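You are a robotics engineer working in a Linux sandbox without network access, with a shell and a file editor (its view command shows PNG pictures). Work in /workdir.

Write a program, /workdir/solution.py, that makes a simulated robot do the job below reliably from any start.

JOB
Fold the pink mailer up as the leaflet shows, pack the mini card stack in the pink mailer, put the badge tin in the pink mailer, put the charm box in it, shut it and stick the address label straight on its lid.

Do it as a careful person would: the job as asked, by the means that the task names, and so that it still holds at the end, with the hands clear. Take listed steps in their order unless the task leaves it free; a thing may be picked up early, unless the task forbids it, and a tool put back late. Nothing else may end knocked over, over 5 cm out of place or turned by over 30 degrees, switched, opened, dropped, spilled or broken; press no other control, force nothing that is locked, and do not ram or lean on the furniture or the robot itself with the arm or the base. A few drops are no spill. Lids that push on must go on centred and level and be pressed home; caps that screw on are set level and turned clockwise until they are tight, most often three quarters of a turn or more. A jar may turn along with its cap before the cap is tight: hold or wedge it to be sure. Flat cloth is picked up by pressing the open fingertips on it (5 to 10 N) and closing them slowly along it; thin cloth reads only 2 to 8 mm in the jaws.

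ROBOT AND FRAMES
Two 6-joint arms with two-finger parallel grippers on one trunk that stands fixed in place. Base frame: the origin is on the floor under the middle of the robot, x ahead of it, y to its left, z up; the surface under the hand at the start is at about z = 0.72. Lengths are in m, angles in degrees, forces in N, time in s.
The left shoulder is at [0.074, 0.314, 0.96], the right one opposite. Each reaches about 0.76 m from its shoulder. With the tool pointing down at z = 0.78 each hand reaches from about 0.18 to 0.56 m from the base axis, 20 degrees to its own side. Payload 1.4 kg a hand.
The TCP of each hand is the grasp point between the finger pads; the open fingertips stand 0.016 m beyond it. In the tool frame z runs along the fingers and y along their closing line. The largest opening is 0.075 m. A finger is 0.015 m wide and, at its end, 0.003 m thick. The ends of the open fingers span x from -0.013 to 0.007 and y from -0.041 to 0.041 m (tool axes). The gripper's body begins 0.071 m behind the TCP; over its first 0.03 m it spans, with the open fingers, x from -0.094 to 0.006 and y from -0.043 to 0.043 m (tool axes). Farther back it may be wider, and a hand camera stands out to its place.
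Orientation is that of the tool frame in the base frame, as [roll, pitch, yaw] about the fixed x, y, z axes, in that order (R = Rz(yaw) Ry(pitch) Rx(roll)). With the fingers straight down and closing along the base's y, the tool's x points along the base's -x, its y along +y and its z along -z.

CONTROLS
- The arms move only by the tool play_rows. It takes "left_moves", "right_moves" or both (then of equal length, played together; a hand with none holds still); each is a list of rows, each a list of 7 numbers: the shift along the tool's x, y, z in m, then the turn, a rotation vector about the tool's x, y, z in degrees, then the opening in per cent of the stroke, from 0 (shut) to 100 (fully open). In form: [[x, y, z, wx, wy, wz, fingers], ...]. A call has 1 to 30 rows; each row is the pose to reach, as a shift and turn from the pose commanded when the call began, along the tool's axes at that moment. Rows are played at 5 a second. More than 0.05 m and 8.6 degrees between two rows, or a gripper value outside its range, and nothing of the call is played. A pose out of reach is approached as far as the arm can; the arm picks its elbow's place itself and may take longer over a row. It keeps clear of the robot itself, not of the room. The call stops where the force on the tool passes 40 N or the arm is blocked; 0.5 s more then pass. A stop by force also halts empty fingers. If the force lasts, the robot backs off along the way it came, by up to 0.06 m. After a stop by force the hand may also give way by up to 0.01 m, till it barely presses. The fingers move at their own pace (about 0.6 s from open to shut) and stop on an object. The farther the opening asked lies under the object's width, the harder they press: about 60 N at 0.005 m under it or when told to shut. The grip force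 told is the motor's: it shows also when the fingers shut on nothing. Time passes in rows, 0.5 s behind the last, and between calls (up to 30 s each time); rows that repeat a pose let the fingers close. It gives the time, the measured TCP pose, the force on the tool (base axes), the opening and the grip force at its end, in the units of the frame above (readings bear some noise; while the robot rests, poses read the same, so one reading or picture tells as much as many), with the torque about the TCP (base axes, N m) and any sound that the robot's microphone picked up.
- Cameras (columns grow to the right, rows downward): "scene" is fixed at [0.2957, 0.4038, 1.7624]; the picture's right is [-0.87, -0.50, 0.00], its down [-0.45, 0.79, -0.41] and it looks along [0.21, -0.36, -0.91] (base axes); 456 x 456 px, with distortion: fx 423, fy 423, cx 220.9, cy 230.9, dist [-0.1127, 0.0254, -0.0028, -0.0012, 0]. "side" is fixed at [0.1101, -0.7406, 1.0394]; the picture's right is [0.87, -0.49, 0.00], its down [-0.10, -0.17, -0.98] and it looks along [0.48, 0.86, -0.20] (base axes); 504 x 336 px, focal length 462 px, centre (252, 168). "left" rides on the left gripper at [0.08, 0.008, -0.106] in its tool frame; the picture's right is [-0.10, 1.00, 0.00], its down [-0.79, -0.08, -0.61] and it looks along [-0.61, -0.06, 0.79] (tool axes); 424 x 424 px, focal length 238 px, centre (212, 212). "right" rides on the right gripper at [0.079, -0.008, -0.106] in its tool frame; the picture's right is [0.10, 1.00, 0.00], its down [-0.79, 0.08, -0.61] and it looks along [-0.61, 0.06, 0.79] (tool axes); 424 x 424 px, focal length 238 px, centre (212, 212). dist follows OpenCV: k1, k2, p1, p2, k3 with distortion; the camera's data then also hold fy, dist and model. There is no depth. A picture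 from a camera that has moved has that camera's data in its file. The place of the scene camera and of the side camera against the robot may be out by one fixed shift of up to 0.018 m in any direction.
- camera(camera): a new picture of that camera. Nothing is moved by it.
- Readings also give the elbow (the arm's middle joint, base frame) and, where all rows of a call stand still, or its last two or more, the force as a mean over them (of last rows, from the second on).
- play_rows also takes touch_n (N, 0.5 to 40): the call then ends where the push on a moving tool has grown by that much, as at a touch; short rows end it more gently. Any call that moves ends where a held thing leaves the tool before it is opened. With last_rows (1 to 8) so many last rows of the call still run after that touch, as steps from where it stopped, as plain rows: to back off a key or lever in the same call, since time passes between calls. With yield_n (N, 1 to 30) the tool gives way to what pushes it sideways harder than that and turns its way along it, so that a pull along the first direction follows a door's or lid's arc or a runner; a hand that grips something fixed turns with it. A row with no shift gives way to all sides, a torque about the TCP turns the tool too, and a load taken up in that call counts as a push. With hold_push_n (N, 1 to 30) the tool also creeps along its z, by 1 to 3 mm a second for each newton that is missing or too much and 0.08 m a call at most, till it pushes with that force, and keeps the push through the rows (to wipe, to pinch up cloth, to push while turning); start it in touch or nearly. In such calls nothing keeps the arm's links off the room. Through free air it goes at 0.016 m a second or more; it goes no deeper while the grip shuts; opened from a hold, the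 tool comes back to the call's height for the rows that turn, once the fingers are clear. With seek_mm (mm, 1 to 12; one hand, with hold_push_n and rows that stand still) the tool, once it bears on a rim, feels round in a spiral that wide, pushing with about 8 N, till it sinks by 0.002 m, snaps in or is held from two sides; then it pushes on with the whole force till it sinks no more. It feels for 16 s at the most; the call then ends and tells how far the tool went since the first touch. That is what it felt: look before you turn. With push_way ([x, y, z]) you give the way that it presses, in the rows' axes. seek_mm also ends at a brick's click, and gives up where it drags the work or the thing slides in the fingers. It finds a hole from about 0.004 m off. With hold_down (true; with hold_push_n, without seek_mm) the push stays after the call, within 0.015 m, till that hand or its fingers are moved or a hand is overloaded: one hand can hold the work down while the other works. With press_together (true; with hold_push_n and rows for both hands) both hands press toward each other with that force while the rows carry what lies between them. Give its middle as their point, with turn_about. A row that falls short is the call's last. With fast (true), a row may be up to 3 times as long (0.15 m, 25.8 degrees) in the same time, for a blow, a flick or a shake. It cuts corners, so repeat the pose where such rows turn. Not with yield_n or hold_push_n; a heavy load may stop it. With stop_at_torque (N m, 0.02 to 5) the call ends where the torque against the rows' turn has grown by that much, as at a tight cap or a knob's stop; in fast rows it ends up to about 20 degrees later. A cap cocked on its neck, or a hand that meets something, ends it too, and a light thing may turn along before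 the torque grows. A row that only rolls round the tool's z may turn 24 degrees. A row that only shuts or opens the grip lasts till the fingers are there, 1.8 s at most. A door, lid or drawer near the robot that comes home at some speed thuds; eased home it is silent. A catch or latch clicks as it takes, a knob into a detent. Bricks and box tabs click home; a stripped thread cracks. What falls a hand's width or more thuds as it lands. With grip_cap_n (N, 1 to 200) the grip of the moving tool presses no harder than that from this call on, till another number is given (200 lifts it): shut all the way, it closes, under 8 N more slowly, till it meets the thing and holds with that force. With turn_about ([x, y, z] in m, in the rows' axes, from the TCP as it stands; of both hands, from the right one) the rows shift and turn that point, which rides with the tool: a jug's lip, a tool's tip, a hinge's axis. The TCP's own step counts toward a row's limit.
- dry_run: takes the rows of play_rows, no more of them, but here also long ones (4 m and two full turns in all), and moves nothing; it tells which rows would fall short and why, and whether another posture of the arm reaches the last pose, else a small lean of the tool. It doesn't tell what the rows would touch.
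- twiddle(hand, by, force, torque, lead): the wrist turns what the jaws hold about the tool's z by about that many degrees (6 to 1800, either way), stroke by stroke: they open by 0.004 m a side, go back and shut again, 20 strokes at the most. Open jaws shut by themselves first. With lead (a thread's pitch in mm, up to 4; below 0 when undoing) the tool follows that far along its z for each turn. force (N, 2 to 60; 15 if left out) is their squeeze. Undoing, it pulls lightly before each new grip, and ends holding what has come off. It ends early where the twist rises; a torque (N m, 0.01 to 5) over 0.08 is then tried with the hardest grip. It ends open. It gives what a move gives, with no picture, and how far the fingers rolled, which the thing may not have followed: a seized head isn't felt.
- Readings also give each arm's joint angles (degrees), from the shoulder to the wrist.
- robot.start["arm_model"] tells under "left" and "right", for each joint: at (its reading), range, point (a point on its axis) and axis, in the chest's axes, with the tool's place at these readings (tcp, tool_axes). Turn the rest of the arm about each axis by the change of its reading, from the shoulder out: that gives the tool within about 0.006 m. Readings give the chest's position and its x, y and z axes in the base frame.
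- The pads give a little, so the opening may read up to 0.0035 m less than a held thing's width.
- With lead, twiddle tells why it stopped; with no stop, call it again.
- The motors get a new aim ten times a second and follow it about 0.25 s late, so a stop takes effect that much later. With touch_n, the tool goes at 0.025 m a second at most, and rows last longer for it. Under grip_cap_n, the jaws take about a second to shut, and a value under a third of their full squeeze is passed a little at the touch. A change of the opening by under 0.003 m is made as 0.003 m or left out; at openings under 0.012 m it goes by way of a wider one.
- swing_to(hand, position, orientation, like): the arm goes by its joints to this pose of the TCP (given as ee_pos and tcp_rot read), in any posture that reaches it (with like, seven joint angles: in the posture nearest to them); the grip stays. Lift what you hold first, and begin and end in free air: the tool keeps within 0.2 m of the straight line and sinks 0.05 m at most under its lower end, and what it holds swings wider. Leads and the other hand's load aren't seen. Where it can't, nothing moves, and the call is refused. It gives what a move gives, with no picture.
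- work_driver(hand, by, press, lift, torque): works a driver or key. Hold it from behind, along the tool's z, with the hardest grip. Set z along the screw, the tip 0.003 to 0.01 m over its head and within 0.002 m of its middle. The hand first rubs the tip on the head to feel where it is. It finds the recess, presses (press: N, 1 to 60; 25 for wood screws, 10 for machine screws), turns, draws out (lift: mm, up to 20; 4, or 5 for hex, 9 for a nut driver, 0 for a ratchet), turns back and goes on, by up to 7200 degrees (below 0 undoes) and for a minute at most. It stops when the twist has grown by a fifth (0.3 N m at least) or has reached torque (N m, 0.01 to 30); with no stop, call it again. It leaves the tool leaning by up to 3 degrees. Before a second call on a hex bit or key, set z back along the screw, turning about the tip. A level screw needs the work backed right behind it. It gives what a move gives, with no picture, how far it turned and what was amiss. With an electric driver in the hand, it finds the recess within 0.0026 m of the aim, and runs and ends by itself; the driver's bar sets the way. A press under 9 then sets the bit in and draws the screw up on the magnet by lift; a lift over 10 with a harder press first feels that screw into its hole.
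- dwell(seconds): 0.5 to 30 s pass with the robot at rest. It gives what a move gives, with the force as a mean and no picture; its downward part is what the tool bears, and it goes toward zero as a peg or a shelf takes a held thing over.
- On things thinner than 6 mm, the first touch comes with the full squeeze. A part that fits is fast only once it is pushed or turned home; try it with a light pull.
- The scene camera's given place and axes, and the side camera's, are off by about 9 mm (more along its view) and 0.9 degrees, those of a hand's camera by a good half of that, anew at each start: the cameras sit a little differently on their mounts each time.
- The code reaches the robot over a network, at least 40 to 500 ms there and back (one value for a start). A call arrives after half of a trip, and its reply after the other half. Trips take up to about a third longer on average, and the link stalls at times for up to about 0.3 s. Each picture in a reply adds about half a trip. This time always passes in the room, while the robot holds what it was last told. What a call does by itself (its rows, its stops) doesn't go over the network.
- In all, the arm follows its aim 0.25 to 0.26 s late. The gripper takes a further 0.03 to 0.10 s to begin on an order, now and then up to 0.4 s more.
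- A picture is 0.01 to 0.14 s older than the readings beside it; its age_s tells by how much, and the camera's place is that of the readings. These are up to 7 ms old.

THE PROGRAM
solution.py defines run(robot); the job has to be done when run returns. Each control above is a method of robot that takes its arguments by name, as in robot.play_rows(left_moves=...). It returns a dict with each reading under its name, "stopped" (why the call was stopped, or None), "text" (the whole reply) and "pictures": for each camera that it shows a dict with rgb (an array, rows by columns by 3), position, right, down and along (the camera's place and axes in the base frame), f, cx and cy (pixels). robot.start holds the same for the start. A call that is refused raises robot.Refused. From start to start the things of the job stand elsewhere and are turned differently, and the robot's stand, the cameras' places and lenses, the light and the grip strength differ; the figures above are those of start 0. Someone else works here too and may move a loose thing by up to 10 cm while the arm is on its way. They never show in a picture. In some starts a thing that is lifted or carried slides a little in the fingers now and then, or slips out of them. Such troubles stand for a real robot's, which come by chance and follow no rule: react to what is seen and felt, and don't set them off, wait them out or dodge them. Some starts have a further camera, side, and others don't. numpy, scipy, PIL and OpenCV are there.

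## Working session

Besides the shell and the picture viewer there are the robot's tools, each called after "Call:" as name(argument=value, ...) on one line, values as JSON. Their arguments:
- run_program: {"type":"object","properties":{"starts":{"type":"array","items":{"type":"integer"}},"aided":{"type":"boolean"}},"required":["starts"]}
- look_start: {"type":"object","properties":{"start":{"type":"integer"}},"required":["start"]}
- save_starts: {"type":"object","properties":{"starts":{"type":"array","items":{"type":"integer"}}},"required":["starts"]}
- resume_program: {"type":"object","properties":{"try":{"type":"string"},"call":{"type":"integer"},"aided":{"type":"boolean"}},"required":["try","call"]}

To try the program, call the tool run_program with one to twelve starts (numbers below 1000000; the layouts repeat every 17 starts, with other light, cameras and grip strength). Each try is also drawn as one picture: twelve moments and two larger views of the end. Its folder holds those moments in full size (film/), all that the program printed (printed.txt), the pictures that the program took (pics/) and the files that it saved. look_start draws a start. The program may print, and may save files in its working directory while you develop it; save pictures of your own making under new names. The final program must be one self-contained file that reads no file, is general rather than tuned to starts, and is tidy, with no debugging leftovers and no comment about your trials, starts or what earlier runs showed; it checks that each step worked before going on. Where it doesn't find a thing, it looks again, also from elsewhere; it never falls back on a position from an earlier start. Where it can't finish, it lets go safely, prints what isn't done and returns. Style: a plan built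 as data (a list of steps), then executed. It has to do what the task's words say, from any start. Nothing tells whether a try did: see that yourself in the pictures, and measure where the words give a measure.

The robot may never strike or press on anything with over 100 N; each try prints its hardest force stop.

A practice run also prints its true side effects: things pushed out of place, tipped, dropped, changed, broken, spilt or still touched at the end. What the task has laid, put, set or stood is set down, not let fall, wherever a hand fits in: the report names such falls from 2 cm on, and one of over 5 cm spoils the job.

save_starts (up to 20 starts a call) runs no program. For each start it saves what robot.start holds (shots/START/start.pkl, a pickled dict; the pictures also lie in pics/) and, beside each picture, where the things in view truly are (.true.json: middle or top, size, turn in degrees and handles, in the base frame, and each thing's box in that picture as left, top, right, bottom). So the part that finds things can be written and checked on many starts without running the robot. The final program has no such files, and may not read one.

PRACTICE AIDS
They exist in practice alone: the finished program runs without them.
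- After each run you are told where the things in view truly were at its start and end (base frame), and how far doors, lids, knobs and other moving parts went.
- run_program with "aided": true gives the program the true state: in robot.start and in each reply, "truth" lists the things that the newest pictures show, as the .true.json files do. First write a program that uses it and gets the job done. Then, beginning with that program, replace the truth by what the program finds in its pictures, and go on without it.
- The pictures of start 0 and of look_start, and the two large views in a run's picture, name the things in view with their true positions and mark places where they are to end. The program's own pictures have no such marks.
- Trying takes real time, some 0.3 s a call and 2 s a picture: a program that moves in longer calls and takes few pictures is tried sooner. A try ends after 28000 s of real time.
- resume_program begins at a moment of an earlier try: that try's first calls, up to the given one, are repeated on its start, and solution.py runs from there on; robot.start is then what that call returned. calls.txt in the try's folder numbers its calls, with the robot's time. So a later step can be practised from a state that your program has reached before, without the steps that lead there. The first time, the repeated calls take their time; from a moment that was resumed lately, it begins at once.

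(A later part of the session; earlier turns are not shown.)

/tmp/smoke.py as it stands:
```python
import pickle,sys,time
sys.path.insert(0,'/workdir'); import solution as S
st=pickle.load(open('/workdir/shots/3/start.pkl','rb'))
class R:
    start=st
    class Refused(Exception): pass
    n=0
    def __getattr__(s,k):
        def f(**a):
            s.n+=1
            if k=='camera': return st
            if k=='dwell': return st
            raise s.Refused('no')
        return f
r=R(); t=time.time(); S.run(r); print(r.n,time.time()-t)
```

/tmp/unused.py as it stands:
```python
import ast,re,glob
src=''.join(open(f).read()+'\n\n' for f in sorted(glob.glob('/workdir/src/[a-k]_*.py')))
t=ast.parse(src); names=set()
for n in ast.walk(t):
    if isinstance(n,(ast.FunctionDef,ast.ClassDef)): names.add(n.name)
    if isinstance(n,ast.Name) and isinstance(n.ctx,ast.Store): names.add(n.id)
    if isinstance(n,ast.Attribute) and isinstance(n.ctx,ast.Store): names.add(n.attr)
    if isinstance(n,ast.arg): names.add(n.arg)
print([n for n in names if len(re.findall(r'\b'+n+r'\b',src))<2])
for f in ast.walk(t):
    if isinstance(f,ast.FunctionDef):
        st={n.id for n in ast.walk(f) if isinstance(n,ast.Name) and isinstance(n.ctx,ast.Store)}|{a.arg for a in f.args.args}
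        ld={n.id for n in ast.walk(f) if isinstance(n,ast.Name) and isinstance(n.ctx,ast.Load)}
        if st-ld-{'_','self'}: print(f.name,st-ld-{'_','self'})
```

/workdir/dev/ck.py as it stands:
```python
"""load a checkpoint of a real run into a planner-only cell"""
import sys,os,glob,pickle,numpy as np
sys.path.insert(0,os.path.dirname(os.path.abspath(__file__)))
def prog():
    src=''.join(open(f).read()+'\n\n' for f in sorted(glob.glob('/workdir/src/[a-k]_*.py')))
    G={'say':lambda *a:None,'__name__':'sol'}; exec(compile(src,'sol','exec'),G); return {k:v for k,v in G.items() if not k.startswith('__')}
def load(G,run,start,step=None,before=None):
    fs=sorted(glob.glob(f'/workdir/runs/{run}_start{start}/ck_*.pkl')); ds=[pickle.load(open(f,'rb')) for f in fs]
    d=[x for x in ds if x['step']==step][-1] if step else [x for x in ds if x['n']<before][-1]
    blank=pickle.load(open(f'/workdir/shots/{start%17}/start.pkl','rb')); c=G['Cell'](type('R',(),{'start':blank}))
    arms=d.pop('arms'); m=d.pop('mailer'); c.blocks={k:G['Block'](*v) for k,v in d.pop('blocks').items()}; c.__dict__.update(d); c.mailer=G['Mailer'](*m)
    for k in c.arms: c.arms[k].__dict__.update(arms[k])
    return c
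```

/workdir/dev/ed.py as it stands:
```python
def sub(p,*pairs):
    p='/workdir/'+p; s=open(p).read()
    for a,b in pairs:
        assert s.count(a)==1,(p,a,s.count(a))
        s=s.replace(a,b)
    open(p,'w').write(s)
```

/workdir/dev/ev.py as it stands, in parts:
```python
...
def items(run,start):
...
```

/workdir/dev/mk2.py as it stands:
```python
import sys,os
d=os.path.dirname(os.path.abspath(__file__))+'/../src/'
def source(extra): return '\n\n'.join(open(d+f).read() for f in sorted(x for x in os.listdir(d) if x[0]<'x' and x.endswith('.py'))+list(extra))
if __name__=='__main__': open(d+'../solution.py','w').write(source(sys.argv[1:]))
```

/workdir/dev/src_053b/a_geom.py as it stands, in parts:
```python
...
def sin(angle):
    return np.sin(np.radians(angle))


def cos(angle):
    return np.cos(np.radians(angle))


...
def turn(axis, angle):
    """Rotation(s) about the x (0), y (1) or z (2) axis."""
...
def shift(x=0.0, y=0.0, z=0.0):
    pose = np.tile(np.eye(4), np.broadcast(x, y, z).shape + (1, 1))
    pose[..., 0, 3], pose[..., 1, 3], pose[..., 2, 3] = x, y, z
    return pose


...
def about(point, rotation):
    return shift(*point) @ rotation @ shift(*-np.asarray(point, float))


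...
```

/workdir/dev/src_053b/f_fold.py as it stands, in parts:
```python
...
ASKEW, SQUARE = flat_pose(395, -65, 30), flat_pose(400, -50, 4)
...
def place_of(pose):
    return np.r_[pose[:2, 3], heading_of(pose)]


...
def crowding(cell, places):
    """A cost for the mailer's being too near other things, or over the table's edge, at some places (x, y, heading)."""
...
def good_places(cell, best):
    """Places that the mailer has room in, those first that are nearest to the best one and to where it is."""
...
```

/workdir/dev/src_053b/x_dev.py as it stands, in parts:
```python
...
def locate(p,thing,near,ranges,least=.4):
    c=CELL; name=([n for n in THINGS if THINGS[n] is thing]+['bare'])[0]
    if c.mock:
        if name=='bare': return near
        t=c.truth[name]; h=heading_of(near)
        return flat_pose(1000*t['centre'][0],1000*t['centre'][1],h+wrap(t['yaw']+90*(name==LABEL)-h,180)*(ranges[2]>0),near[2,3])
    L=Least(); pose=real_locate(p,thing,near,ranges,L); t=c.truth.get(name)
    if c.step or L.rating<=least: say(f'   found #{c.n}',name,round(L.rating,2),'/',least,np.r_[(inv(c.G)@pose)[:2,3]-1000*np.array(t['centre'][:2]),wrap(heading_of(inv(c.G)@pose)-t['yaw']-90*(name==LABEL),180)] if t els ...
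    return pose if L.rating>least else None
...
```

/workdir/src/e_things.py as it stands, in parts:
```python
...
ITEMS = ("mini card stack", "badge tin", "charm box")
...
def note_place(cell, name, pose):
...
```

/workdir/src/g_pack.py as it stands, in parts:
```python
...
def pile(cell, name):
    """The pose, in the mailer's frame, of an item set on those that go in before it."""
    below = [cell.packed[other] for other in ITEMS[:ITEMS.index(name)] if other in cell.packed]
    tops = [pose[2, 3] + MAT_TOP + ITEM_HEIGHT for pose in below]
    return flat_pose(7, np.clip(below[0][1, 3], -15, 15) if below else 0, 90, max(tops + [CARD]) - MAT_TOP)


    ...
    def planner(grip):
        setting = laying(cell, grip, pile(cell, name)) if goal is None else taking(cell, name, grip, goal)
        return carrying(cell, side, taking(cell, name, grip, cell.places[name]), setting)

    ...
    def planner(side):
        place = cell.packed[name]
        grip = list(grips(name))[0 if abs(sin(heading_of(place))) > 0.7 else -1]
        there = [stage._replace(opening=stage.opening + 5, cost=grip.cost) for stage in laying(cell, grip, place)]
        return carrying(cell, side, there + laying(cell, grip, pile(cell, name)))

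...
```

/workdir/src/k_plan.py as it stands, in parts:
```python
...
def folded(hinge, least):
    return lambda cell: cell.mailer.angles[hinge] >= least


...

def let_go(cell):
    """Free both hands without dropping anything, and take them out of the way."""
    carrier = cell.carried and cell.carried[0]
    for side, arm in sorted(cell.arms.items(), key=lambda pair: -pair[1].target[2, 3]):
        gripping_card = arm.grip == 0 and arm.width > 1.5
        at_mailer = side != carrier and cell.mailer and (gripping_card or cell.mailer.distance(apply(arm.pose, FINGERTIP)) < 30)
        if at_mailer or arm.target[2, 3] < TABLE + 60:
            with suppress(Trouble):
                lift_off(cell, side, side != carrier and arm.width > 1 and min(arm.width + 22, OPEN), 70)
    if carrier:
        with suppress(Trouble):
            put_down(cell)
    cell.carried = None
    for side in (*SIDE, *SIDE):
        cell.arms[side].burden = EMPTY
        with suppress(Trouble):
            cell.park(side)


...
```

```bash
cd /workdir; cat > src/y5.py <<'E'
OFF=0
def variant(c):
    global carry_in,pile
    real_carry,real_pile=carry_in,pile
    def carry_in(cell,name):
        global pile
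        if name==ITEMS[0]: pile=lambda c,n: shift(y=OFF)@real_pile(c,n)
        try: real_carry(cell,name)
        finally: pile=real_pile
E
cat > dev/pk.sh <<'E'
#!/bin/bash
cd /workdir
timeout 250 python3 dev/loc2.py $1 x_dev.py y5.py film=0 "G={'FROM':17,'TO':20,'TRIES':4,'OFF':${3:-0},'VERBOSE':0,'SET':dict(fw=86,bw=86,lfe=90,lbe=90,rfe=90,rbe=90,low=90,lwt=90,liw=90,row=90,rwt=90,riw=90,llw=15)}" "pose=($2)" mu_table=.45 mu_finger=.7 2>&1 | grep -v "NO WAY" | sed -E 's/ (rfe|rbe|lfe|lbe|low|lwt|liw|row|rwt|riw)=[-0-9.]+//g; s/ lag \[[^]]*\]//; s/ +/ /g; s/ 721.4\]/]/' | cut -c1-200
E
chmod +x dev/pk.sh; (dev/pk.sh 0 .40,-.03,4 > /tmp/a.txt &); dev/pk.sh 12 .39,-.13,0 31; sleep 8; cat /tmp/a.txt
```

```text
>> find everything [0 min, cpu 1 s]
 SOUND #3 ['sound: a click']
6 s: done: find everything
#3 t6 done | [ 390.7 -128.5] -0.2 0.0 fw=86 bw=86 llw=15
>> pack the mini card stack [0 min, cpu 1 s]
 File "/tmp/l_start12/sol.py", line 1193, in <genexpr>
 pose = next((pose for area in areas for pose in [locate(picture, thing, *area)] if pose is not None), None)
 ~~~~~~^^^^^^^^^^^^^^^^^^^^^^^
 File "/tmp/l_start12/sol.py", line 2812, in locate
 t=c.truth[name]; h=heading_of(near)
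 ~~~~~~~^^^^^^
KeyError: 'mat'

near {'d': 0.1, 'who': ('left_cap1', 'beam'), 'call': 1} hits []
>> find everything [0 min, cpu 1 s]
 SOUND #3 ['sound: a click']
5 s: done: find everything
#3 t5 done | [400. -30.] 4.0 0.0 fw=86 bw=86 llw=15
>> pack the mini card stack [0 min, cpu 1 s]
 File "/tmp/l_start0/sol.py", line 1193, in <genexpr>
 pose = next((pose for area in areas for pose in [locate(picture, thing, *area)] if pose is not None), None)
 ~~~~~~^^^^^^^^^^^^^^^^^^^^^^^
 File "/tmp/l_start0/sol.py", line 2812, in locate
 t=c.truth[name]; h=heading_of(near)
 ~~~~~~~^^^^^^
KeyError: 'mat'

near {'d': 0.1, 'who': ('left_cap1', 'beam'), 'call': 1} hits []
```

```bash
cd /workdir; sed -i "s/        if name=='bare': return near/        if name=='bare': return near\n        if name=='mat': return None/" src/x_dev.py;  (dev/pk.sh 0 .40,-.03,4 > /tmp/a.txt &); dev/pk.sh 12 .39,-.13,0 31; sleep 8; cat /tmp/a.txt
```

```text
>> find everything [0 min, cpu 1 s]
 SOUND #3 ['sound: a click']
6 s: done: find everything
#3 t6 done | [ 390.7 -128.5] -0.2 0.0 fw=86 bw=86 llw=15
>> pack the mini card stack [0 min, cpu 1 s]
 TROUBLE it has not come out as it should
#15 t31 then | [ 390.7 -128.5] -0.2 0.0 fw=84 bw=84 llw=13
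31 s: trouble as I tried to pack the mini card stack: it has not come out as it should
>> pack the mini card stack [0 min, cpu 5 s]
67 s: done: pack the mini card stack
#28 t67 done | [ 390.7 -128.5] -0.2 0.0 fw=84 bw=84 llw=13
 things mcs[ 6. 2. 11.] 90/0 bt[ 56. 465. 14.] 68/0 cb[138. 417. 14.] 73/0 al[ -2. -217. 75.] 82/0
>> pack the badge tin [0 min, cpu 6 s]
96 s: done: pack the badge tin
#41 t96 done | [ 390.7 -128.5] -0.2 0.0 fw=84 bw=84 llw=13
 things mcs[ 6. 2. 11.] 90/0 bt[ 6. 3. 27.] -10/0 cb[138. 417. 14.] 73/0 al[ -2. -217. 75.] 82/0
>> pack the charm box [0 min, cpu 9 s]
127 s: done: pack the charm box
#54 t127 done | [ 390.7 -128.5] -0.2 0.0 fw=84 bw=84 llw=13
 things mcs[ 6. 2. 11.] 90/0 bt[ 6. 3. 27.] -11/0 cb[ 7. 4. 43.] 89/0 al[ -2. -217. 75.] 82/0
#55 t132 END | [ 390.7 -128.5] -0.2 0.0 fw=84 bw=84 llw=13
UNDONE 0 []
near {'d': 0.074, 'who': ('left_f-1_1', 'right_cap0'), 'call': 42} hits [('lf-1_0', 'badge tin'), ('lf-1_0', 'charm box'), ('lf-1_0', 'mini card stack'), ('lf1_0', 'badge tin'), ('lf1_0', 'charm box')
>> find everything [0 min, cpu 1 s]
 SOUND #3 ['sound: a click']
5 s: done: find everything
#3 t5 done | [400. -30.] 4.0 0.0 fw=86 bw=86 llw=15
>> pack the mini card stack [0 min, cpu 1 s]
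60 s: done: pack the mini card stack
#27 t60 done | [400. -30.] 4.0 0.0 fw=84 bw=84 llw=13
 things mcs[ 7. 0. 11.] 90/0 bt[219. 307. 14.] 40/0 cb[170. 388. 14.] 45/0 al[ 70. -300. 75.] 54/0
>> pack the badge tin [0 min, cpu 5 s]
90 s: done: pack the badge tin
#41 t90 done | [400. -30.] 4.0 0.0 fw=84 bw=84 llw=13
 things mcs[ 7. 0. 11.] 90/0 bt[ 7. 1. 27.] -10/0 cb[170. 388. 14.] 45/0 al[ 70. -300. 75.] 54/0
>> pack the charm box [0 min, cpu 8 s]
119 s: done: pack the charm box
#54 t119 done | [400. -30.] 4.0 0.0 fw=84 bw=84 llw=13
 things mcs[ 7. 0. 11.] 90/0 bt[ 7. 1. 27.] -10/0 cb[ 6. 1. 43.] -90/0 al[ 70. -300. 75.] 54/0
#55 t124 END | [400. -30.] 4.0 0.0 fw=84 bw=84 llw=13
UNDONE 0 []
near {'d': 0.1, 'who': ('left_cap1', 'beam'), 'call': 1} hits [('lf-1_0', 'badge tin'), ('lf-1_0', 'charm box'), ('lf-1_0', 'mini card stack'), ('lf1_0', 'badge tin'), ('lf1_0', 'charm box'), ('lf1_0'
```

```bash
cd /workdir/dev; cat > t2.py <<'E'
from ck import *
import time
G=prog(); globals().update(G)
PL=pickle.load(open('/workdir/dev/places.pkl','rb'))
rng=np.random.default_rng(int(sys.argv[1]))
class Stop(Exception): pass
def stop(cell,side,name,planner):
    w=planner(side); t=w.stages[0][1].poses; s=w.stages[1]
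    raise Stop('side %d eff %.0f lean %.0f to %s'%(side,w.effort,np.degrees(np.arccos(-t[2,2])),(s[1].poses[:3,3]).round()))
G0=carry_in.__globals__
def slide(cell,goal): print('slide',place_of(goal).round(),end=' '); cell.mailer=cell.mailer.folded({},goal)
G0['take_up']=stop; G0['survey_again']=lambda *a:None; G0['slide']=slide
for lay in map(int,sys.argv[2:]):
  for k in range(3):
    c=load(G,'052',47,'pack the mini card stack'); c.packed={}; c.attempt=0
    m=c.mailer
    for n,(P,) in PL[lay].items(): note_place(c,n,P)
    c.mailer=m.folded({},good_places(c,SQUARE)[0])
    if k:
        a=rng.uniform(0,360); d=rng.uniform(30,100); M=c.places['mat']; T=shift(d*cos(a),d*sin(a))@about(M[:3,3],turn(2,rng.uniform(-10,10)))
        for n in ('mat',)+ITEMS: note_place(c,n,T@c.places[n])
        if crowding(c,place_of(c.mailer.pose)[None])[0]>10: continue
    print(lay,k,end=' ')
    for name in ITEMS:
        t=time.time(); print(name[:4],c.places[name][:2,3].round(),end=' ')
        for att in (0,2):
            c.attempt=att
            try: carry_in(c,name)
            except Stop as e: print(e if 'to [' in str(e) and (k==0 or time.time()-t>1 ) else 'ok',end=' '); break
            except Trouble as e: print('TROUBLE',e,end=' ')
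        print('%.0fs |'%(time.time()-t),end=' ')
        c.blocks.pop(name); c.packed[name]=pile(c,name)
    print(flush=True)
E
(timeout 250 python3 t2.py 1 0 1 13 16 5 0 3 8 > /tmp/a.txt 2>&1 &) ; timeout 250 python3 t2.py 2 0 11 7 2 4 6 14 13; sleep 5; cat /tmp/a.txt
```

```text
0 0 mini [682. 254.] side 1 eff 42 lean 50 to [391. 207. 740.] 1s | badg [597. 292.] side 1 eff 0 lean 14 to [399. -47. 830.] 1s | char [543. 369.] side 1 eff 0 lean 14 to [399. -47. 830.] 0s | 
0 1 mini [685. 312.] ok 1s | badg [596. 340.] ok 1s | char [534. 411.] ok 0s | 
0 2 mini [747. 298.] TROUBLE the arms cannot get at the mini card stack TROUBLE the arms cannot get at the mini card stack 12s | badg [659. 329.] ok 0s | char [599. 402.] ok 0s | 
11 0 mini [588. 169.] side 1 eff 8 lean 9 to [399. -49. 830.] 0s | badg [497. 179.] side 1 eff 0 lean 14 to [399. -47. 830.] 1s | char [421. 236.] side 1 eff 0 lean 14 to [399. -47. 830.] 0s | 
11 1 mini [598. 196.] ok 0s | badg [508. 213.] ok 1s | char [437. 276.] ok 0s | 
11 2 mini [546. 105.] ok 0s | badg [457. 126.] ok 1s | char [388. 191.] ok 0s | 
7 0 mini [409. 217.] side 1 eff 1 lean 14 to [399. -47. 830.] 0s | badg [322. 187.] side 1 eff 0 lean 14 to [399. -47. 830.] 1s | char [229. 207.] side 1 eff 2 lean 14 to [399. -47. 830.] 0s | 
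7 1 mini [340. 246.] ok 0s | badg [252. 219.] ok 1s | char [160. 241.] TROUBLE the arms cannot get at the charm box TROUBLE the arms cannot get at the charm box 20s | 
7 2 mini [341. 150.] ok 0s | badg [257. 114.] ok 1s | char [162. 128.] TROUBLE the arms cannot get at the charm box TROUBLE the arms cannot get at the charm box 20s | 
2 0 mini [551. 203.] side 1 eff 1 lean 14 to [399. -67. 830.] 0s | badg [478. 147.] side 1 eff 0 lean 14 to [399. -67. 830.] 1s | char [384. 135.] side 1 eff 0 lean 21 to [399. -65. 830.] 0s | 
2 1 mini [520. 225.] ok 0s | badg [444. 173.] ok 1s | char [350. 166.] ok 0s | 
2 2 mini [454. 205.] ok 0s | badg [386. 143.] ok 1s | char [294. 122.] ok 0s | 
4 0 mini [553. 348.] side 1 eff 1 lean 14 to [399. -47. 830.] 0s | badg [464. 327.] side 1 eff 0 lean 14 to [399. -47. 830.] 1s | char [373. 355.] side 1 eff 0 lean 14 to [399. -47. 830.] 0s | 
4 1 mini [514. 433.] ok 0s | badg [424. 413.] ok 1s | char [334. 442.] ok 0s | 
4 2 mini [537. 300.] ok 0s | badg [446. 291.] ok 1s | char [360. 331.] ok 0s | 
6 0 mini [535. 410.] side 1 eff 1 lean 14 to [399. -47. 830.] 0s | badg [579. 329.] side 1 eff 0 lean 14 to [399. -47. 830.] 1s | char [576. 234.] side 1 eff 0 lean 14 to [399. -47. 830.] 0s | 
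6 1 mini [557. 496.] ok 0s | badg [606. 418.] ok 1s | char [609. 323.] ok 0s | 
6 2 mini [581. 350.] ok 0s | badg [623. 267.] ok 1s | char [617. 172.] ok 0s | 
14 0 mini [392. 455.] side 1 eff 1 lean 14 to [399. -47. 830.] 0s | badg [407. 364.] side 1 eff 0 lean 14 to [399. -47. 830.] 1s | char [372. 276.] side 1 eff 0 lean 14 to [399. -47. 830.] 0s | 
14 1 mini [310. 445.] ok 0s | badg [336. 356.] ok 1s | char [312. 264.] ok 0s | 
14 2 mini [303. 489.] ok 0s | badg [321. 399.] ok 1s | char [290. 310.] ok 0s | 
13 0 mini [400. 168.] side 1 eff 1 lean 14 to [399. -47. 830.] 0s | badg [488. 197.] side 1 eff 0 lean 14 to [399. -47. 830.] 1s | char [580. 176.] side 1 eff 2 lean 21 to [399. -45. 830.] 0s | 
13 2 mini [363. 232.] ok 0s | badg [454. 252.] ok 1s | char [543. 222.] ok 0s | 
0 0 mini [682. 254.] side 1 eff 42 lean 50 to [391. 207. 740.] 0s | badg [597. 292.] side 1 eff 0 lean 14 to [399. -47. 830.] 1s | char [543. 369.] side 1 eff 0 lean 14 to [399. -47. 830.] 0s | 
0 1 mini [577. 240.] ok 0s | badg [498. 288.] ok 1s | char [454. 371.] ok 0s | 
0 2 mini [729. 236.] TROUBLE the arms cannot get at the mini card stack TROUBLE the arms cannot get at the mini card stack 12s | badg [645. 276.] ok 0s | char [594. 355.] ok 0s | 
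1 0 mini [611. 164.] side 1 eff 15 lean 23 to [399. -45. 830.] 0s | badg [522. 188.] side 1 eff 0 lean 14 to [399. -47. 830.] 1s | char [456. 257.] side 1 eff 0 lean 14 to [399. -47. 830.] 0s | 
1 1 mini [640. 113.] TROUBLE the arms cannot get at the mini card stack TROUBLE the arms cannot get at the mini card stack 1s | badg [550. 136.] ok 1s | char [483. 204.] ok 0s | 
1 2 mini [693. 179.] TROUBLE the arms cannot get at the mini card stack TROUBLE the arms cannot get at the mini card stack 12s | badg [604. 202.] ok 1s | char [537. 270.] ok 0s | 
13 0 mini [400. 168.] side 1 eff 1 lean 14 to [399. -47. 830.] 0s | badg [488. 197.] side 1 eff 0 lean 14 to [399. -47. 830.] 1s | char [580. 176.] side 1 eff 2 lean 21 to [399. -45. 830.] 0s | 
13 1 mini [358. 248.] ok 0s | badg [448. 271.] ok 1s | char [538. 243.] ok 0s | 
13 2 mini [362. 182.] ok 0s | badg [451. 208.] ok 1s | char [542. 184.] ok 0s | 
16 0 mini [438. 100.] slide [370. -50.  10.] side 1 eff 3 lean 8 to [369. -49. 830.] 2s | badg [416. 190.] side 1 eff 0 lean 14 to [369. -47. 830.] 1s | char [445. 280.] side 1 eff 0 lean 14 to [369. -47. 830.] 0s | 
16 1 mini [460. 146.] ok 0s | badg [430. 234.] ok 1s | char [451. 326.] ok 0s | 
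16 2 mini [441. 163.] ok 0s | badg [405. 248.] ok 1s | char [418. 342.] ok 0s | 
5 0 mini [465. 209.] side 1 eff 1 lean 14 to [399. -47. 830.] 0s | badg [557. 221.] side 1 eff 0 lean 14 to [399. -47. 830.] 1s | char [644. 182.] side 1 eff 9 lean 28 to [399. -43. 831.] 0s | 
5 1 mini [543. 188.] ok 0s | badg [635. 202.] ok 0s | char [722. 164.] ok 1s | 
5 2 mini [456. 234.] ok 0s | badg [545. 261.] ok 1s | char [637. 237.] ok 0s | 
0 0 mini [682. 254.] side 1 eff 42 lean 50 to [391. 207. 740.] 0s | badg [597. 292.] side 1 eff 0 lean 14 to [399. -47. 830.] 1s | char [543. 369.] side 1 eff 0 lean 14 to [399. -47. 830.] 0s | 
0 1 mini [647. 253.] ok 0s | badg [560. 287.] ok 1s | char [503. 362.] ok 0s | 
0 2 mini [703. 192.] TROUBLE the arms cannot get at the mini card stack TROUBLE the arms cannot get at the mini card stack 12s | badg [613. 217.] ok 0s | char [548. 285.] ok 0s | 
3 0 mini [441. 160.] side 1 eff 1 lean 21 to [399. -45. 830.] 0s | badg [349. 160.] side 1 eff 0 lean 14 to [399. -47. 830.] 1s | char [268. 209.] side 1 eff 0 lean 14 to [399. -47. 830.] 0s | 
3 1 mini [505. 175.] ok 0s | badg [413. 177.] ok 1s | char [333. 227.] ok 0s | 
3 2 mini [514. 200.] ok 0s | badg [422. 188.] ok 1s | char [336. 227.] ok 0s | 
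8 0 mini [360. 145.] side 1 eff 1 lean 14 to [399. -47. 830.] 0s | badg [440. 191.] side 1 eff 0 lean 14 to [399. -47. 830.] 1s | char [534. 190.] side 1 eff 0 lean 14 to [399. -47. 830.] 0s | 
8 1 mini [325. 111.] ok 0s | badg [399. 166.] ok 1s | char [493. 176.] ok 0s | 
8 2 mini [298. 135.] ok 0s | badg [374. 188.] ok 1s | char [468. 196.] ok 0s | 
```

```bash
cd /workdir; sed "s/'TO':20/'TO':99/" dev/pk.sh > /tmp/pk2.sh; chmod +x /tmp/pk2.sh; (/tmp/pk2.sh 16 .40,-.08,4 > /tmp/a.txt &); cp solution.py dev/solution_053.py; python3 dev/mk2.py; awk 'length>140' solution.py | cut -c1-60; python3 /tmp/unused.py 2>&1 | tail -5; timeout 100 python3 /tmp/smoke.py 2>&1 | tail -3; wc solution.py; sleep 45; grep -v "^#\|^>>" /tmp/a.txt
```

```text
[]
0 s: trouble as I tried to find everything: the robot refused a call (no)
Not done: find everything, slide the blank into reach, loosen the front wall, loosen the left wing, raise the back wall, crease the back wall, raise the front wall, crease the front wall, fold the right front ear in, fold the right back ear in, turn the mailer square, fold the left front ear in, fold the left back ear in, raise the left outer wall, roll the left inner wall in, raise the right outer wall, roll the right inner wall in, pack the mini card stack, pack the badge tin, pack the charm box, fold the left wing in, fold the right wing in, crease the tuck flap, shut the lid, lay the label on the lid, press the label on
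14 18.7252779006958
  2685  17368 137936 solution.py
```

```bash
sleep 15; grep -v "^#\|^>>" /tmp/a.txt; pgrep -f loc2 | wc -l
```

```text
2
```

```bash
cd /workdir; sed -n 24,45p src/h_label.py; sed -n 72,104p src/h_label.py; grep -v "^#\|^>>" /tmp/a.txt; grep -l "slip\|left the tool" runs/05[0-3]_start*/printed.txt | head
```

```text
def labelling(cell):
    """Stages that take the label by the end that stands out from the feeder and draw it off, and stages that lay it on the lid."""
    yaw, pitch, fin = grid(range(-40, 41, 10), range(25, 46, 5), (90, -90))
    grips = LABEL_GRIP @ turn(2, yaw) @ attitude(fin, 0, 90 - pitch) @ shift(*-FINGERTIP)
    cost, label = (yaw / 8) ** 2 + ((pitch - 30) / 8) ** 2, cell.places[LABEL] @ shift(z=FEEDER_TOP)
    lid = label_place(cell.mailer) @ turn(2, -0.13 * yaw)       # a label that is held askew turns as it is laid
    return ([Stage(label @ motion @ grips @ shift(z=-back), opening, cell.mailer, touches, cost)
             for motion, back, opening, touches in ((shift(z=5), 45, 36, ()), (shift(), 0, 36, (LABEL,)), (shift(), 0, 0, (LABEL,)),
                                                    (shift(-10, 0, 12), 0, 0, (LABEL,)), (shift(-15, 0, 70), 0, 0, ()))],
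            [Stage(lid @ motion @ grips, opening, cell.mailer, ("lid", "tuck flap", "front wall"))
             for motion, opening in ((shift(5, 0, 75), 0), (shift(5, 0, 4), 0), (shift(5, 0, 7), 8),
                                     (shift(-13, 0, 8), 8), (shift(-17, 0, 45), 8))])


def dabbing(mailer, spots, force):
    """A stage in which the shut fingers press on the label at one of some spots, given in its frame."""
    attitudes = flat_pose(0, 0, heading_of(mailer.pose), 0) @ ATTITUDES[-ATTITUDES[:, 2, 2] > cos(50)]
    down = np.concatenate([skimming(attitudes, apply(label_place(mailer), vec(*spot, 0))) for spot in spots])
    return Stage(down, 0, mailer, ("lid",), 8 * (1 + down[:, 2, 2]), wrench(-force * UP), ALONE)


def dab(cell, side, stage, *before):
    side = arranged(cell, partial(plan_labelling, cell), (RIGHT, LEFT)).side
    arm = cell.arms[side]
    cell.park(-side)
    examine(cell, side, LABEL)
    work = plan_labelling(cell, side)
    take, lay = work.stages
    cell.travel(side, take[0].poses, take[0].opening)
    cell.follow(side, take[1:2], pace=6)
    cell.move(side, Way(None, 0), rest=3, grip_cap_n=10)
    cell.follow(side, take[3:4], pace=3)
    cell.follow(side, take[4:], pace=8)
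    cell.carried = side, [take[0], take[1], take[3], take[4]]
    gripped = inv(take[2].poses) @ cell.places[LABEL] @ shift(z=FEEDER_TOP) @ LABEL_GRIP
    pitch = np.degrees(np.arcsin(abs(gripped[2, 2])))
    nominal = gripped @ turn(1, pitch + 4) @ inv(LABEL_GRIP)
    arm.burden = np.r_[nominal[:3, 3], 44]
    cell.travel(side, lay[0].poses, pace=8)
    held = locate(watch(cell, -side, arm.pose @ nominal, work.pin), BARE_LABEL, arm.pose @ nominal, (25, 25, 30), 0.3)
    if held is None:
        raise Trouble("the label is not in the fingers")
    *lay, pin = following(cell, lay + [work.pin], work.mailer)
    lay = [stage._replace(poses=stage.poses @ nominal @ inv(held) @ arm.pose) for stage in lay]
    cell.travel(-side, standoff(cell.mailer, pin), 0)
    cell.move(side, Way(shift(z=50) @ lay[1].poses), pace=8)
    cell.follow(side, lay[1:2], pace=4)
    dab(cell, -side, pin)
    cell.carried = None
    cell.follow(side, lay[2:3], rest=2, grip_cap_n=200)
    cell.follow(side, lay[3:], pace=5)
    lift_off(cell, -side)


def dabbing_all(mailer):
 SOUND #3 ['sound: a click']
5 s: done: find everything
31 s: done: pack the mini card stack
 things mcs[ 8. 0. 11.] -90/0 bt[ 35. 268. 14.] -13/0 cb[ 71. 355. 14.] -8/0 al[ -56. -422. 75.] -82/0
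63 s: done: pack the badge tin
 things mcs[ 8. 0. 11.] -90/0 bt[ 6. 1. 27.] 19/0 cb[ 71. 355. 14.] -8/0 al[ -56. -422. 75.] -82/0
91 s: done: pack the charm box
 things mcs[ 8. 0. 11.] -90/0 bt[ 6. 1. 27.] 20/0 cb[ 6. 1. 43.] -90/0 al[ -56. -422. 75.] -82/0
141 s: done: fold the left wing in
191 s: done: fold the right wing in
238 s: done: crease the tuck flap
291 s: done: shut the lid
 things mcs[11. -2. 11.] -90/0 bt[ 6. -1. 27.] 19/0 cb[ 4. -2. 43.] -90/0 al[ -64. -430. 75.] -87/0
343 s: done: lay the label on the lid
 things mcs[11. -2. 11.] -90/0 bt[ 6. -1. 27.] 19/0 cb[ 4. -2. 43.] -90/0 al[ -64. -430. 75.] -87/0
377 s: done: press the label on
 things mcs[11. -2. 11.] -90/0 bt[ 7. -1. 27.] 19/0 cb[ 4. -2. 43.] -90/0 al[ -64. -430. 75.] -87/0
UNDONE 0 []
near {'d': 0.031, 'who': ('left_f1_0', 'right_f1_0'), 'call': 131} hits [('lf-1_0', 'badge tin'), ('lf-1_0', 'charm box'), ('lf-1_0', 'mini card stack'), ('lf-1_1', 'front_wall'), ('lf-1_1', 'tuck_fla
runs/050_start13/printed.txt
runs/050_start14/printed.txt
runs/050_start18/printed.txt
runs/050_start5/printed.txt
runs/051_start19/printed.txt
runs/051_start25/printed.txt
runs/051_start27/printed.txt
runs/051_start28/printed.txt
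runs/051_start30/printed.txt
runs/051_start33/printed.txt
```

```bash
cd /workdir/dev; cat > e_tmp.py <<'E'
from ed import sub
sub('src/k_plan.py',('''def let_go(cell):''','''def loaded_hand(cell):
    """The hand that carries a thing, unless that has slipped out and the fingers have closed."""
    side, stages = cell.carried or (None, None)
    return side if side and cell.arms[side].width > stages[0].opening - 40 else None


def let_go(cell):'''),('carrier = cell.carried and cell.carried[0]','carrier = loaded_hand(cell)'))
E
python3 e_tmp.py; cd ..; python3 dev/mk2.py; awk 'length>140' solution.py | wc -l; python3 /tmp/unused.py; timeout 100 python3 /tmp/smoke.py 2>&1 | tail -1; python3 -m pyflakes solution.py 2>&1 | head -3; rm -rf dev/src_054; cp -r src dev/src_054
```

```text
0
[]
14 19.917678833007812
python3.13: No module named pyflakes
```

Call:
run_program(starts=[136,148,149,140,141,145,147,152,137,139], aided=false)

```text
start 136: the program ran to its end; ended at 1474 s after 619 calls; force stops 0; side effects: none; picture: runs/054_start136/film.png
truly, at the start (base frame, m): pink mailer middle [0.454, 0.009, 0.721], turned -91.0 degrees; mini card stack middle [0.682, 0.255, 0.734], turned -122.0 degrees; pink mailer inside top [0.458, 0.009, 0.723], turned -91.0 degrees; badge tin middle [0.597, 0.292, 0.734], turned -136.0 degrees; charm box middle [0.543, 0.369, 0.734], turned -131.0 degrees; address label middle [0.491, -0.324, 0.795], turned -122.0 degrees; pink mailer right front ear middle [0.372, -0.098, 0.721], turned to -0.0 degrees (shut 90.0, open 0.0); pink mailer front wall middle [0.372, 0.01, 0.721], turned to 0.0 degrees (shut 90.0, open 0.0); pink mailer right outer wall middle [0.453, -0.111, 0.721], turned to -0.0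 degrees (shut 90.0, open 0.0); pink mailer right wall top middle [0.453, -0.146, 0.721], turned to -0.0 degrees (shut 90.0, open 0.0); pink mailer right inner wall middle [0.453, -0.18, 0.721], turned to -0.0 degrees (shut 90.0, open 0.0); pink mailer left front ear middle [0.374, 0.117, 0.721], turned to -0.0 degrees (shut 90.0, open 0.0); pink mailer right back ear middle [0.535, -0.099, 0.721], turned to 0.0 degrees (shut 90.0, open 0.0); pink mailer back wall middle [0.537, 0.008, 0.721], turned to -0.0 degrees (shut 90.0, open 0.0); pink mailer left outer wall middle [0.455, 0.129, 0.721], turned to -0.0 degrees (shut 90.0, open 0.0); pink mailer left wall top middle [0.456, 0.164, 0.721], turned to -0.0 degrees (shut 90.0, open 0.0)
truly, at the end (base frame, m): pink mailer middle [0.388, -0.052, 0.721], turned -82.0 degrees; mini card stack middle [0.394, -0.049, 0.731], turned 98.0 degrees; pink mailer inside top [0.392, -0.051, 0.723], turned -82.0 degrees; badge tin middle [0.394, -0.05, 0.747], turned 179.0 degrees; charm box middle [0.397, -0.054, 0.763], turned 100.0 degrees; address label middle [0.391, -0.071, 0.784], turned -82.0 degrees; label feeder middle [0.528, -0.347, 0.757], turned -122.0 degrees; pink mailer right wall top middle [0.399, -0.136, 0.784], turned to 90.6 degrees (shut 90.0, open 0.0); pink mailer right front ear middle [0.37, -0.14, 0.752], turned to 89.4 degrees (shut 90.0, open 0.0)
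truly, parts that move: pink mailer right front ear turns from 90 (shut) to 0 (open) degrees: -0 at the start, -6.7 to 154.6 on the way, 89.4 at the end; pink mailer front wall turns from 90 (shut) to 0 (open) degrees: 0 at the start, 0 to 138.2 on the way, 89.2 at the end; pink mailer right outer wall turns from 90 (shut) to 0 (open) degrees: -0 at the start, -0 to 90.6 on the way, 89.6 at the end; pink mailer right wall top turns from 90 (shut) to 0 (open) degrees: -0 at the start, -0 to 99.5 on the way, 90.6 at the end; pink mailer right inner wall turns from 90 (shut) to 0 (open) degrees: -0 at the start, -0.1 to 121.1 on the way, 88.7 at the end; pink mailer left front ear turns from 90 (shut) to 0 (open) degrees: -0 at the start, -6.7 to 157.5 on the way, 89.4 at the end; pink mailer right back ear turns from 90 (shut) to 0 (open) degrees: 0 at the start, -27.6 to 151.2 on the way, 89.5 at the end; pink mailer back wall turns from 90 (shut) to 0 (open) degrees: -0 at the start, -0.1 to 146.3 on the way, 91.1 at the end
102 s: done: find everything
146 s: done: slide the blank into reach
179 s: done: loosen the front wall
210 s: done: loosen the left wing
273 s: done: raise the back wall
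358 s: done: crease the back wall
394 s: done: raise the front wall
458 s: done: crease the front wall
512 s: done: fold the right front ear in
612 s: done: fold the right back ear in
623 s: done: turn the mailer square
672 s: done: fold the left front ear in
726 s: done: fold the left back ear in
775 s: done: raise the left outer wall
857 s: done: roll the left inner wall in
900 s: done: raise the right outer wall
982 s: done: roll the right inner wall in
1056 s: done: pack the mini card stack
1092 s: done: pack the badge tin
1108 s: trouble as I tried to pack the charm box: the charm box is not in the fingers
1158 s: done: pack the charm box
1215 s: done: fold the left wing in
1267 s: done: fold the right wing in
1323 s: done: crease the tuck flap
1378 s: done: shut the lid
1436 s: done: lay the label on the lid
1474 s: done: press the label on
The mailer is packed, shut and labelled.

start 148: the program ran to its end; ended at 1435 s after 620 calls; force stops 1, the hardest at 40 N; side effects: none; picture: runs/054_start148/film.png
truly, at the start (base frame, m): pink mailer middle [0.273, -0.032, 0.721], turned -65.0 degrees; mini card stack middle [0.356, 0.334, 0.734], turned 82.0 degrees; pink mailer inside top [0.277, -0.03, 0.723], turned -65.0 degrees; badge tin middle [0.448, 0.336, 0.734], turned 68.0 degrees; charm box middle [0.531, 0.288, 0.734], turned 73.0 degrees; address label middle [0.387, -0.345, 0.795], turned -98.0 degrees; pink mailer front wall middle [0.198, -0.066, 0.721], turned to 0.0 degrees (shut 90.0, open 0.0); pink mailer right outer wall middle [0.323, -0.141, 0.721], turned to -0.0 degrees (shut 90.0, open 0.0); pink mailer right front ear middle [0.244, -0.163, 0.721], turned to -0.0 degrees (shut 90.0, open 0.0);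 pink mailer back wall middle [0.349, 0.003, 0.721], turned to -0.0 degrees (shut 90.0, open 0.0); pink mailer right wall top middle [0.338, -0.172, 0.721], turned to -0.0 degrees (shut 90.0, open 0.0); pink mailer right back ear middle [0.392, -0.095, 0.721], turned to 0.0 degrees (shut 90.0, open 0.0); pink mailer left lid wing middle [0.381, 0.128, 0.721], turned to 0.0 degrees (shut 90.0, open 0.0); pink mailer left back ear middle [0.302, 0.1, 0.721], turned to 0.0 degrees (shut 90.0, open 0.0); gift project board middle [0.442, 0.306, 0.723], turned 78.0 degrees; pink mailer right inner wall middle [0.352, -0.203, 0.721], turned to -0.0 degrees (shut 90.0, open 0.0)
truly, at the end (base frame, m): pink mailer middle [0.396, -0.048, 0.721], turned -83.0 degrees; mini card stack middle [0.404, -0.056, 0.731], turned 96.0 degrees; pink mailer inside top [0.4, -0.048, 0.723], turned -83.0 degrees; badge tin middle [0.403, -0.063, 0.747], turned -3.0 degrees; charm box middle [0.404, -0.065, 0.763], turned -80.0 degrees; address label middle [0.398, -0.069, 0.784], turned -86.0 degrees; label feeder middle [0.431, -0.352, 0.757], turned -98.0 degrees; gift project board middle [0.442, 0.306, 0.723], turned 78.0 degrees; pink mailer right wall top middle [0.406, -0.133, 0.785], turned to 86.1 degrees (shut 90.0, open 0.0); pink mailer right front ear middle [0.377, -0.136, 0.752], turned to 89.4 degrees (shut 90.0, open 0.0)
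truly, parts that move: pink mailer front wall turns from 90 (shut) to 0 (open) degrees: 0 at the start, 0 to 136.3 on the way, 89.3 at the end; pink mailer right outer wall turns from 90 (shut) to 0 (open) degrees: -0 at the start, -0 to 90.6 on the way, 89.6 at the end; pink mailer right front ear turns from 90 (shut) to 0 (open) degrees: -0 at the start, -3.5 to 157 on the way, 89.4 at the end; pink mailer back wall turns from 90 (shut) to 0 (open) degrees: -0 at the start, -0.1 to 145.1 on the way, 91.1 at the end; pink mailer right wall top turns from 90 (shut) to 0 (open) degrees: -0 at the start, -0 to 99.4 on the way, 86.1 at the end; pink mailer right back ear turns from 90 (shut) to 0 (open) degrees: 0 at the start, -24.1 to 151.9 on the way, 89.5 at the end; pink mailer left lid wing turns from 90 (shut) to 0 (open) degrees: 0 at the start, -26.4 to 172 on the way, 102.7 at the end; pink mailer left back ear turns from 90 (shut) to 0 (open) degrees: 0 at the start, -24.1 to 152.9 on the way, 89.5 at the end
97 s: done: find everything
125 s: done: slide the blank into reach
138 s: trouble as I tried to loosen the front wall: a move ended early (stopped in row 1 (right hand): the force on the tool passed its limit at 40 N (the readings are from after the stop); the commanded pose is now the measured one)
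183 s: done: loosen the front wall
219 s: done: loosen the left wing
289 s: done: raise the back wall
371 s: done: crease the back wall
418 s: done: raise the front wall
478 s: done: crease the front wall
531 s: done: fold the right front ear in
628 s: done: fold the right back ear in
639 s: done: turn the mailer square
688 s: done: fold the left front ear in
740 s: done: fold the left back ear in
787 s: done: raise the left outer wall
867 s: done: roll the left inner wall in
930 s: done: raise the right outer wall
1003 s: done: roll the right inner wall in
1060 s: done: pack the mini card stack
1094 s: done: pack the badge tin
1129 s: done: pack the charm box
1187 s: done: fold the left wing in
1239 s: done: fold the right wing in
1294 s: done: crease the tuck flap
1348 s: done: shut the lid
1400 s: done: lay the label on the lid
1435 s: done: press the label on
The mailer is packed, shut and labelled.

start 149: the program ran to its end; ended at 1733 s after 662 calls; force stops 0; side effects: none; picture: runs/054_start149/film.png
truly, at the start (base frame, m): pink mailer middle [0.333, -0.207, 0.721], turned -116.0 degrees; mini card stack middle [0.4, 0.168, 0.734], turned 100.0 degrees; pink mailer inside top [0.337, -0.208, 0.723], turned -116.0 degrees; badge tin middle [0.488, 0.197, 0.734], turned 86.0 degrees; charm box middle [0.58, 0.176, 0.734], turned 91.0 degrees; address label middle [0.439, -0.551, 0.795], turned -80.0 degrees; pink mailer back wall middle [0.408, -0.244, 0.721], turned to -0.0 degrees (shut 90.0, open 0.0); pink mailer right back ear middle [0.358, -0.339, 0.721], turned to 0.0 degrees (shut 90.0, open 0.0); pink mailer lid middle [0.481, -0.28, 0.721], turned to -0.0 degrees (shut 90.0, open 0.0); pink mailer right lid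 wing middle [0.436, -0.369, 0.721], turned to 0.0 degrees (shut 90.0, open 0.0); pink mailer right outer wall middle [0.28, -0.314, 0.721], turned to -0.0 degrees (shut 90.0, open 0.0); pink mailer left inner wall middle [0.417, -0.038, 0.721], turned to -0.0 degrees (shut 90.0, open 0.0); pink mailer left back ear middle [0.454, -0.147, 0.721], turned to 0.0 degrees (shut 90.0, open 0.0); pink mailer left front ear middle [0.308, -0.074, 0.721], turned to -0.0 degrees (shut 90.0, open 0.0); pink mailer right wall top middle [0.264, -0.345, 0.721], turned to -0.0 degrees (shut 90.0, open 0.0); pink mailer left wall top middle [0.402, -0.068, 0.721], turned to -0.0 degrees (shut 90.0, open 0.0)
truly, at the end (base frame, m): pink mailer middle [0.409, -0.046, 0.721], turned -82.0 degrees; mini card stack middle [0.417, -0.052, 0.731], turned 98.0 degrees; pink mailer inside top [0.413, -0.046, 0.723], turned -82.0 degrees; badge tin middle [0.416, -0.055, 0.747], turned -1.0 degrees; charm box middle [0.417, -0.054, 0.763], turned 98.0 degrees; address label middle [0.415, -0.064, 0.784], turned -81.0 degrees; label feeder middle [0.482, -0.543, 0.757], turned -80.0 degrees; pink mailer right wall top middle [0.421, -0.13, 0.784], turned to 93.4 degrees (shut 90.0, open 0.0); pink mailer right front ear middle [0.392, -0.135, 0.752], turned to 89.4 degrees (shut 90.0, open 0.0)
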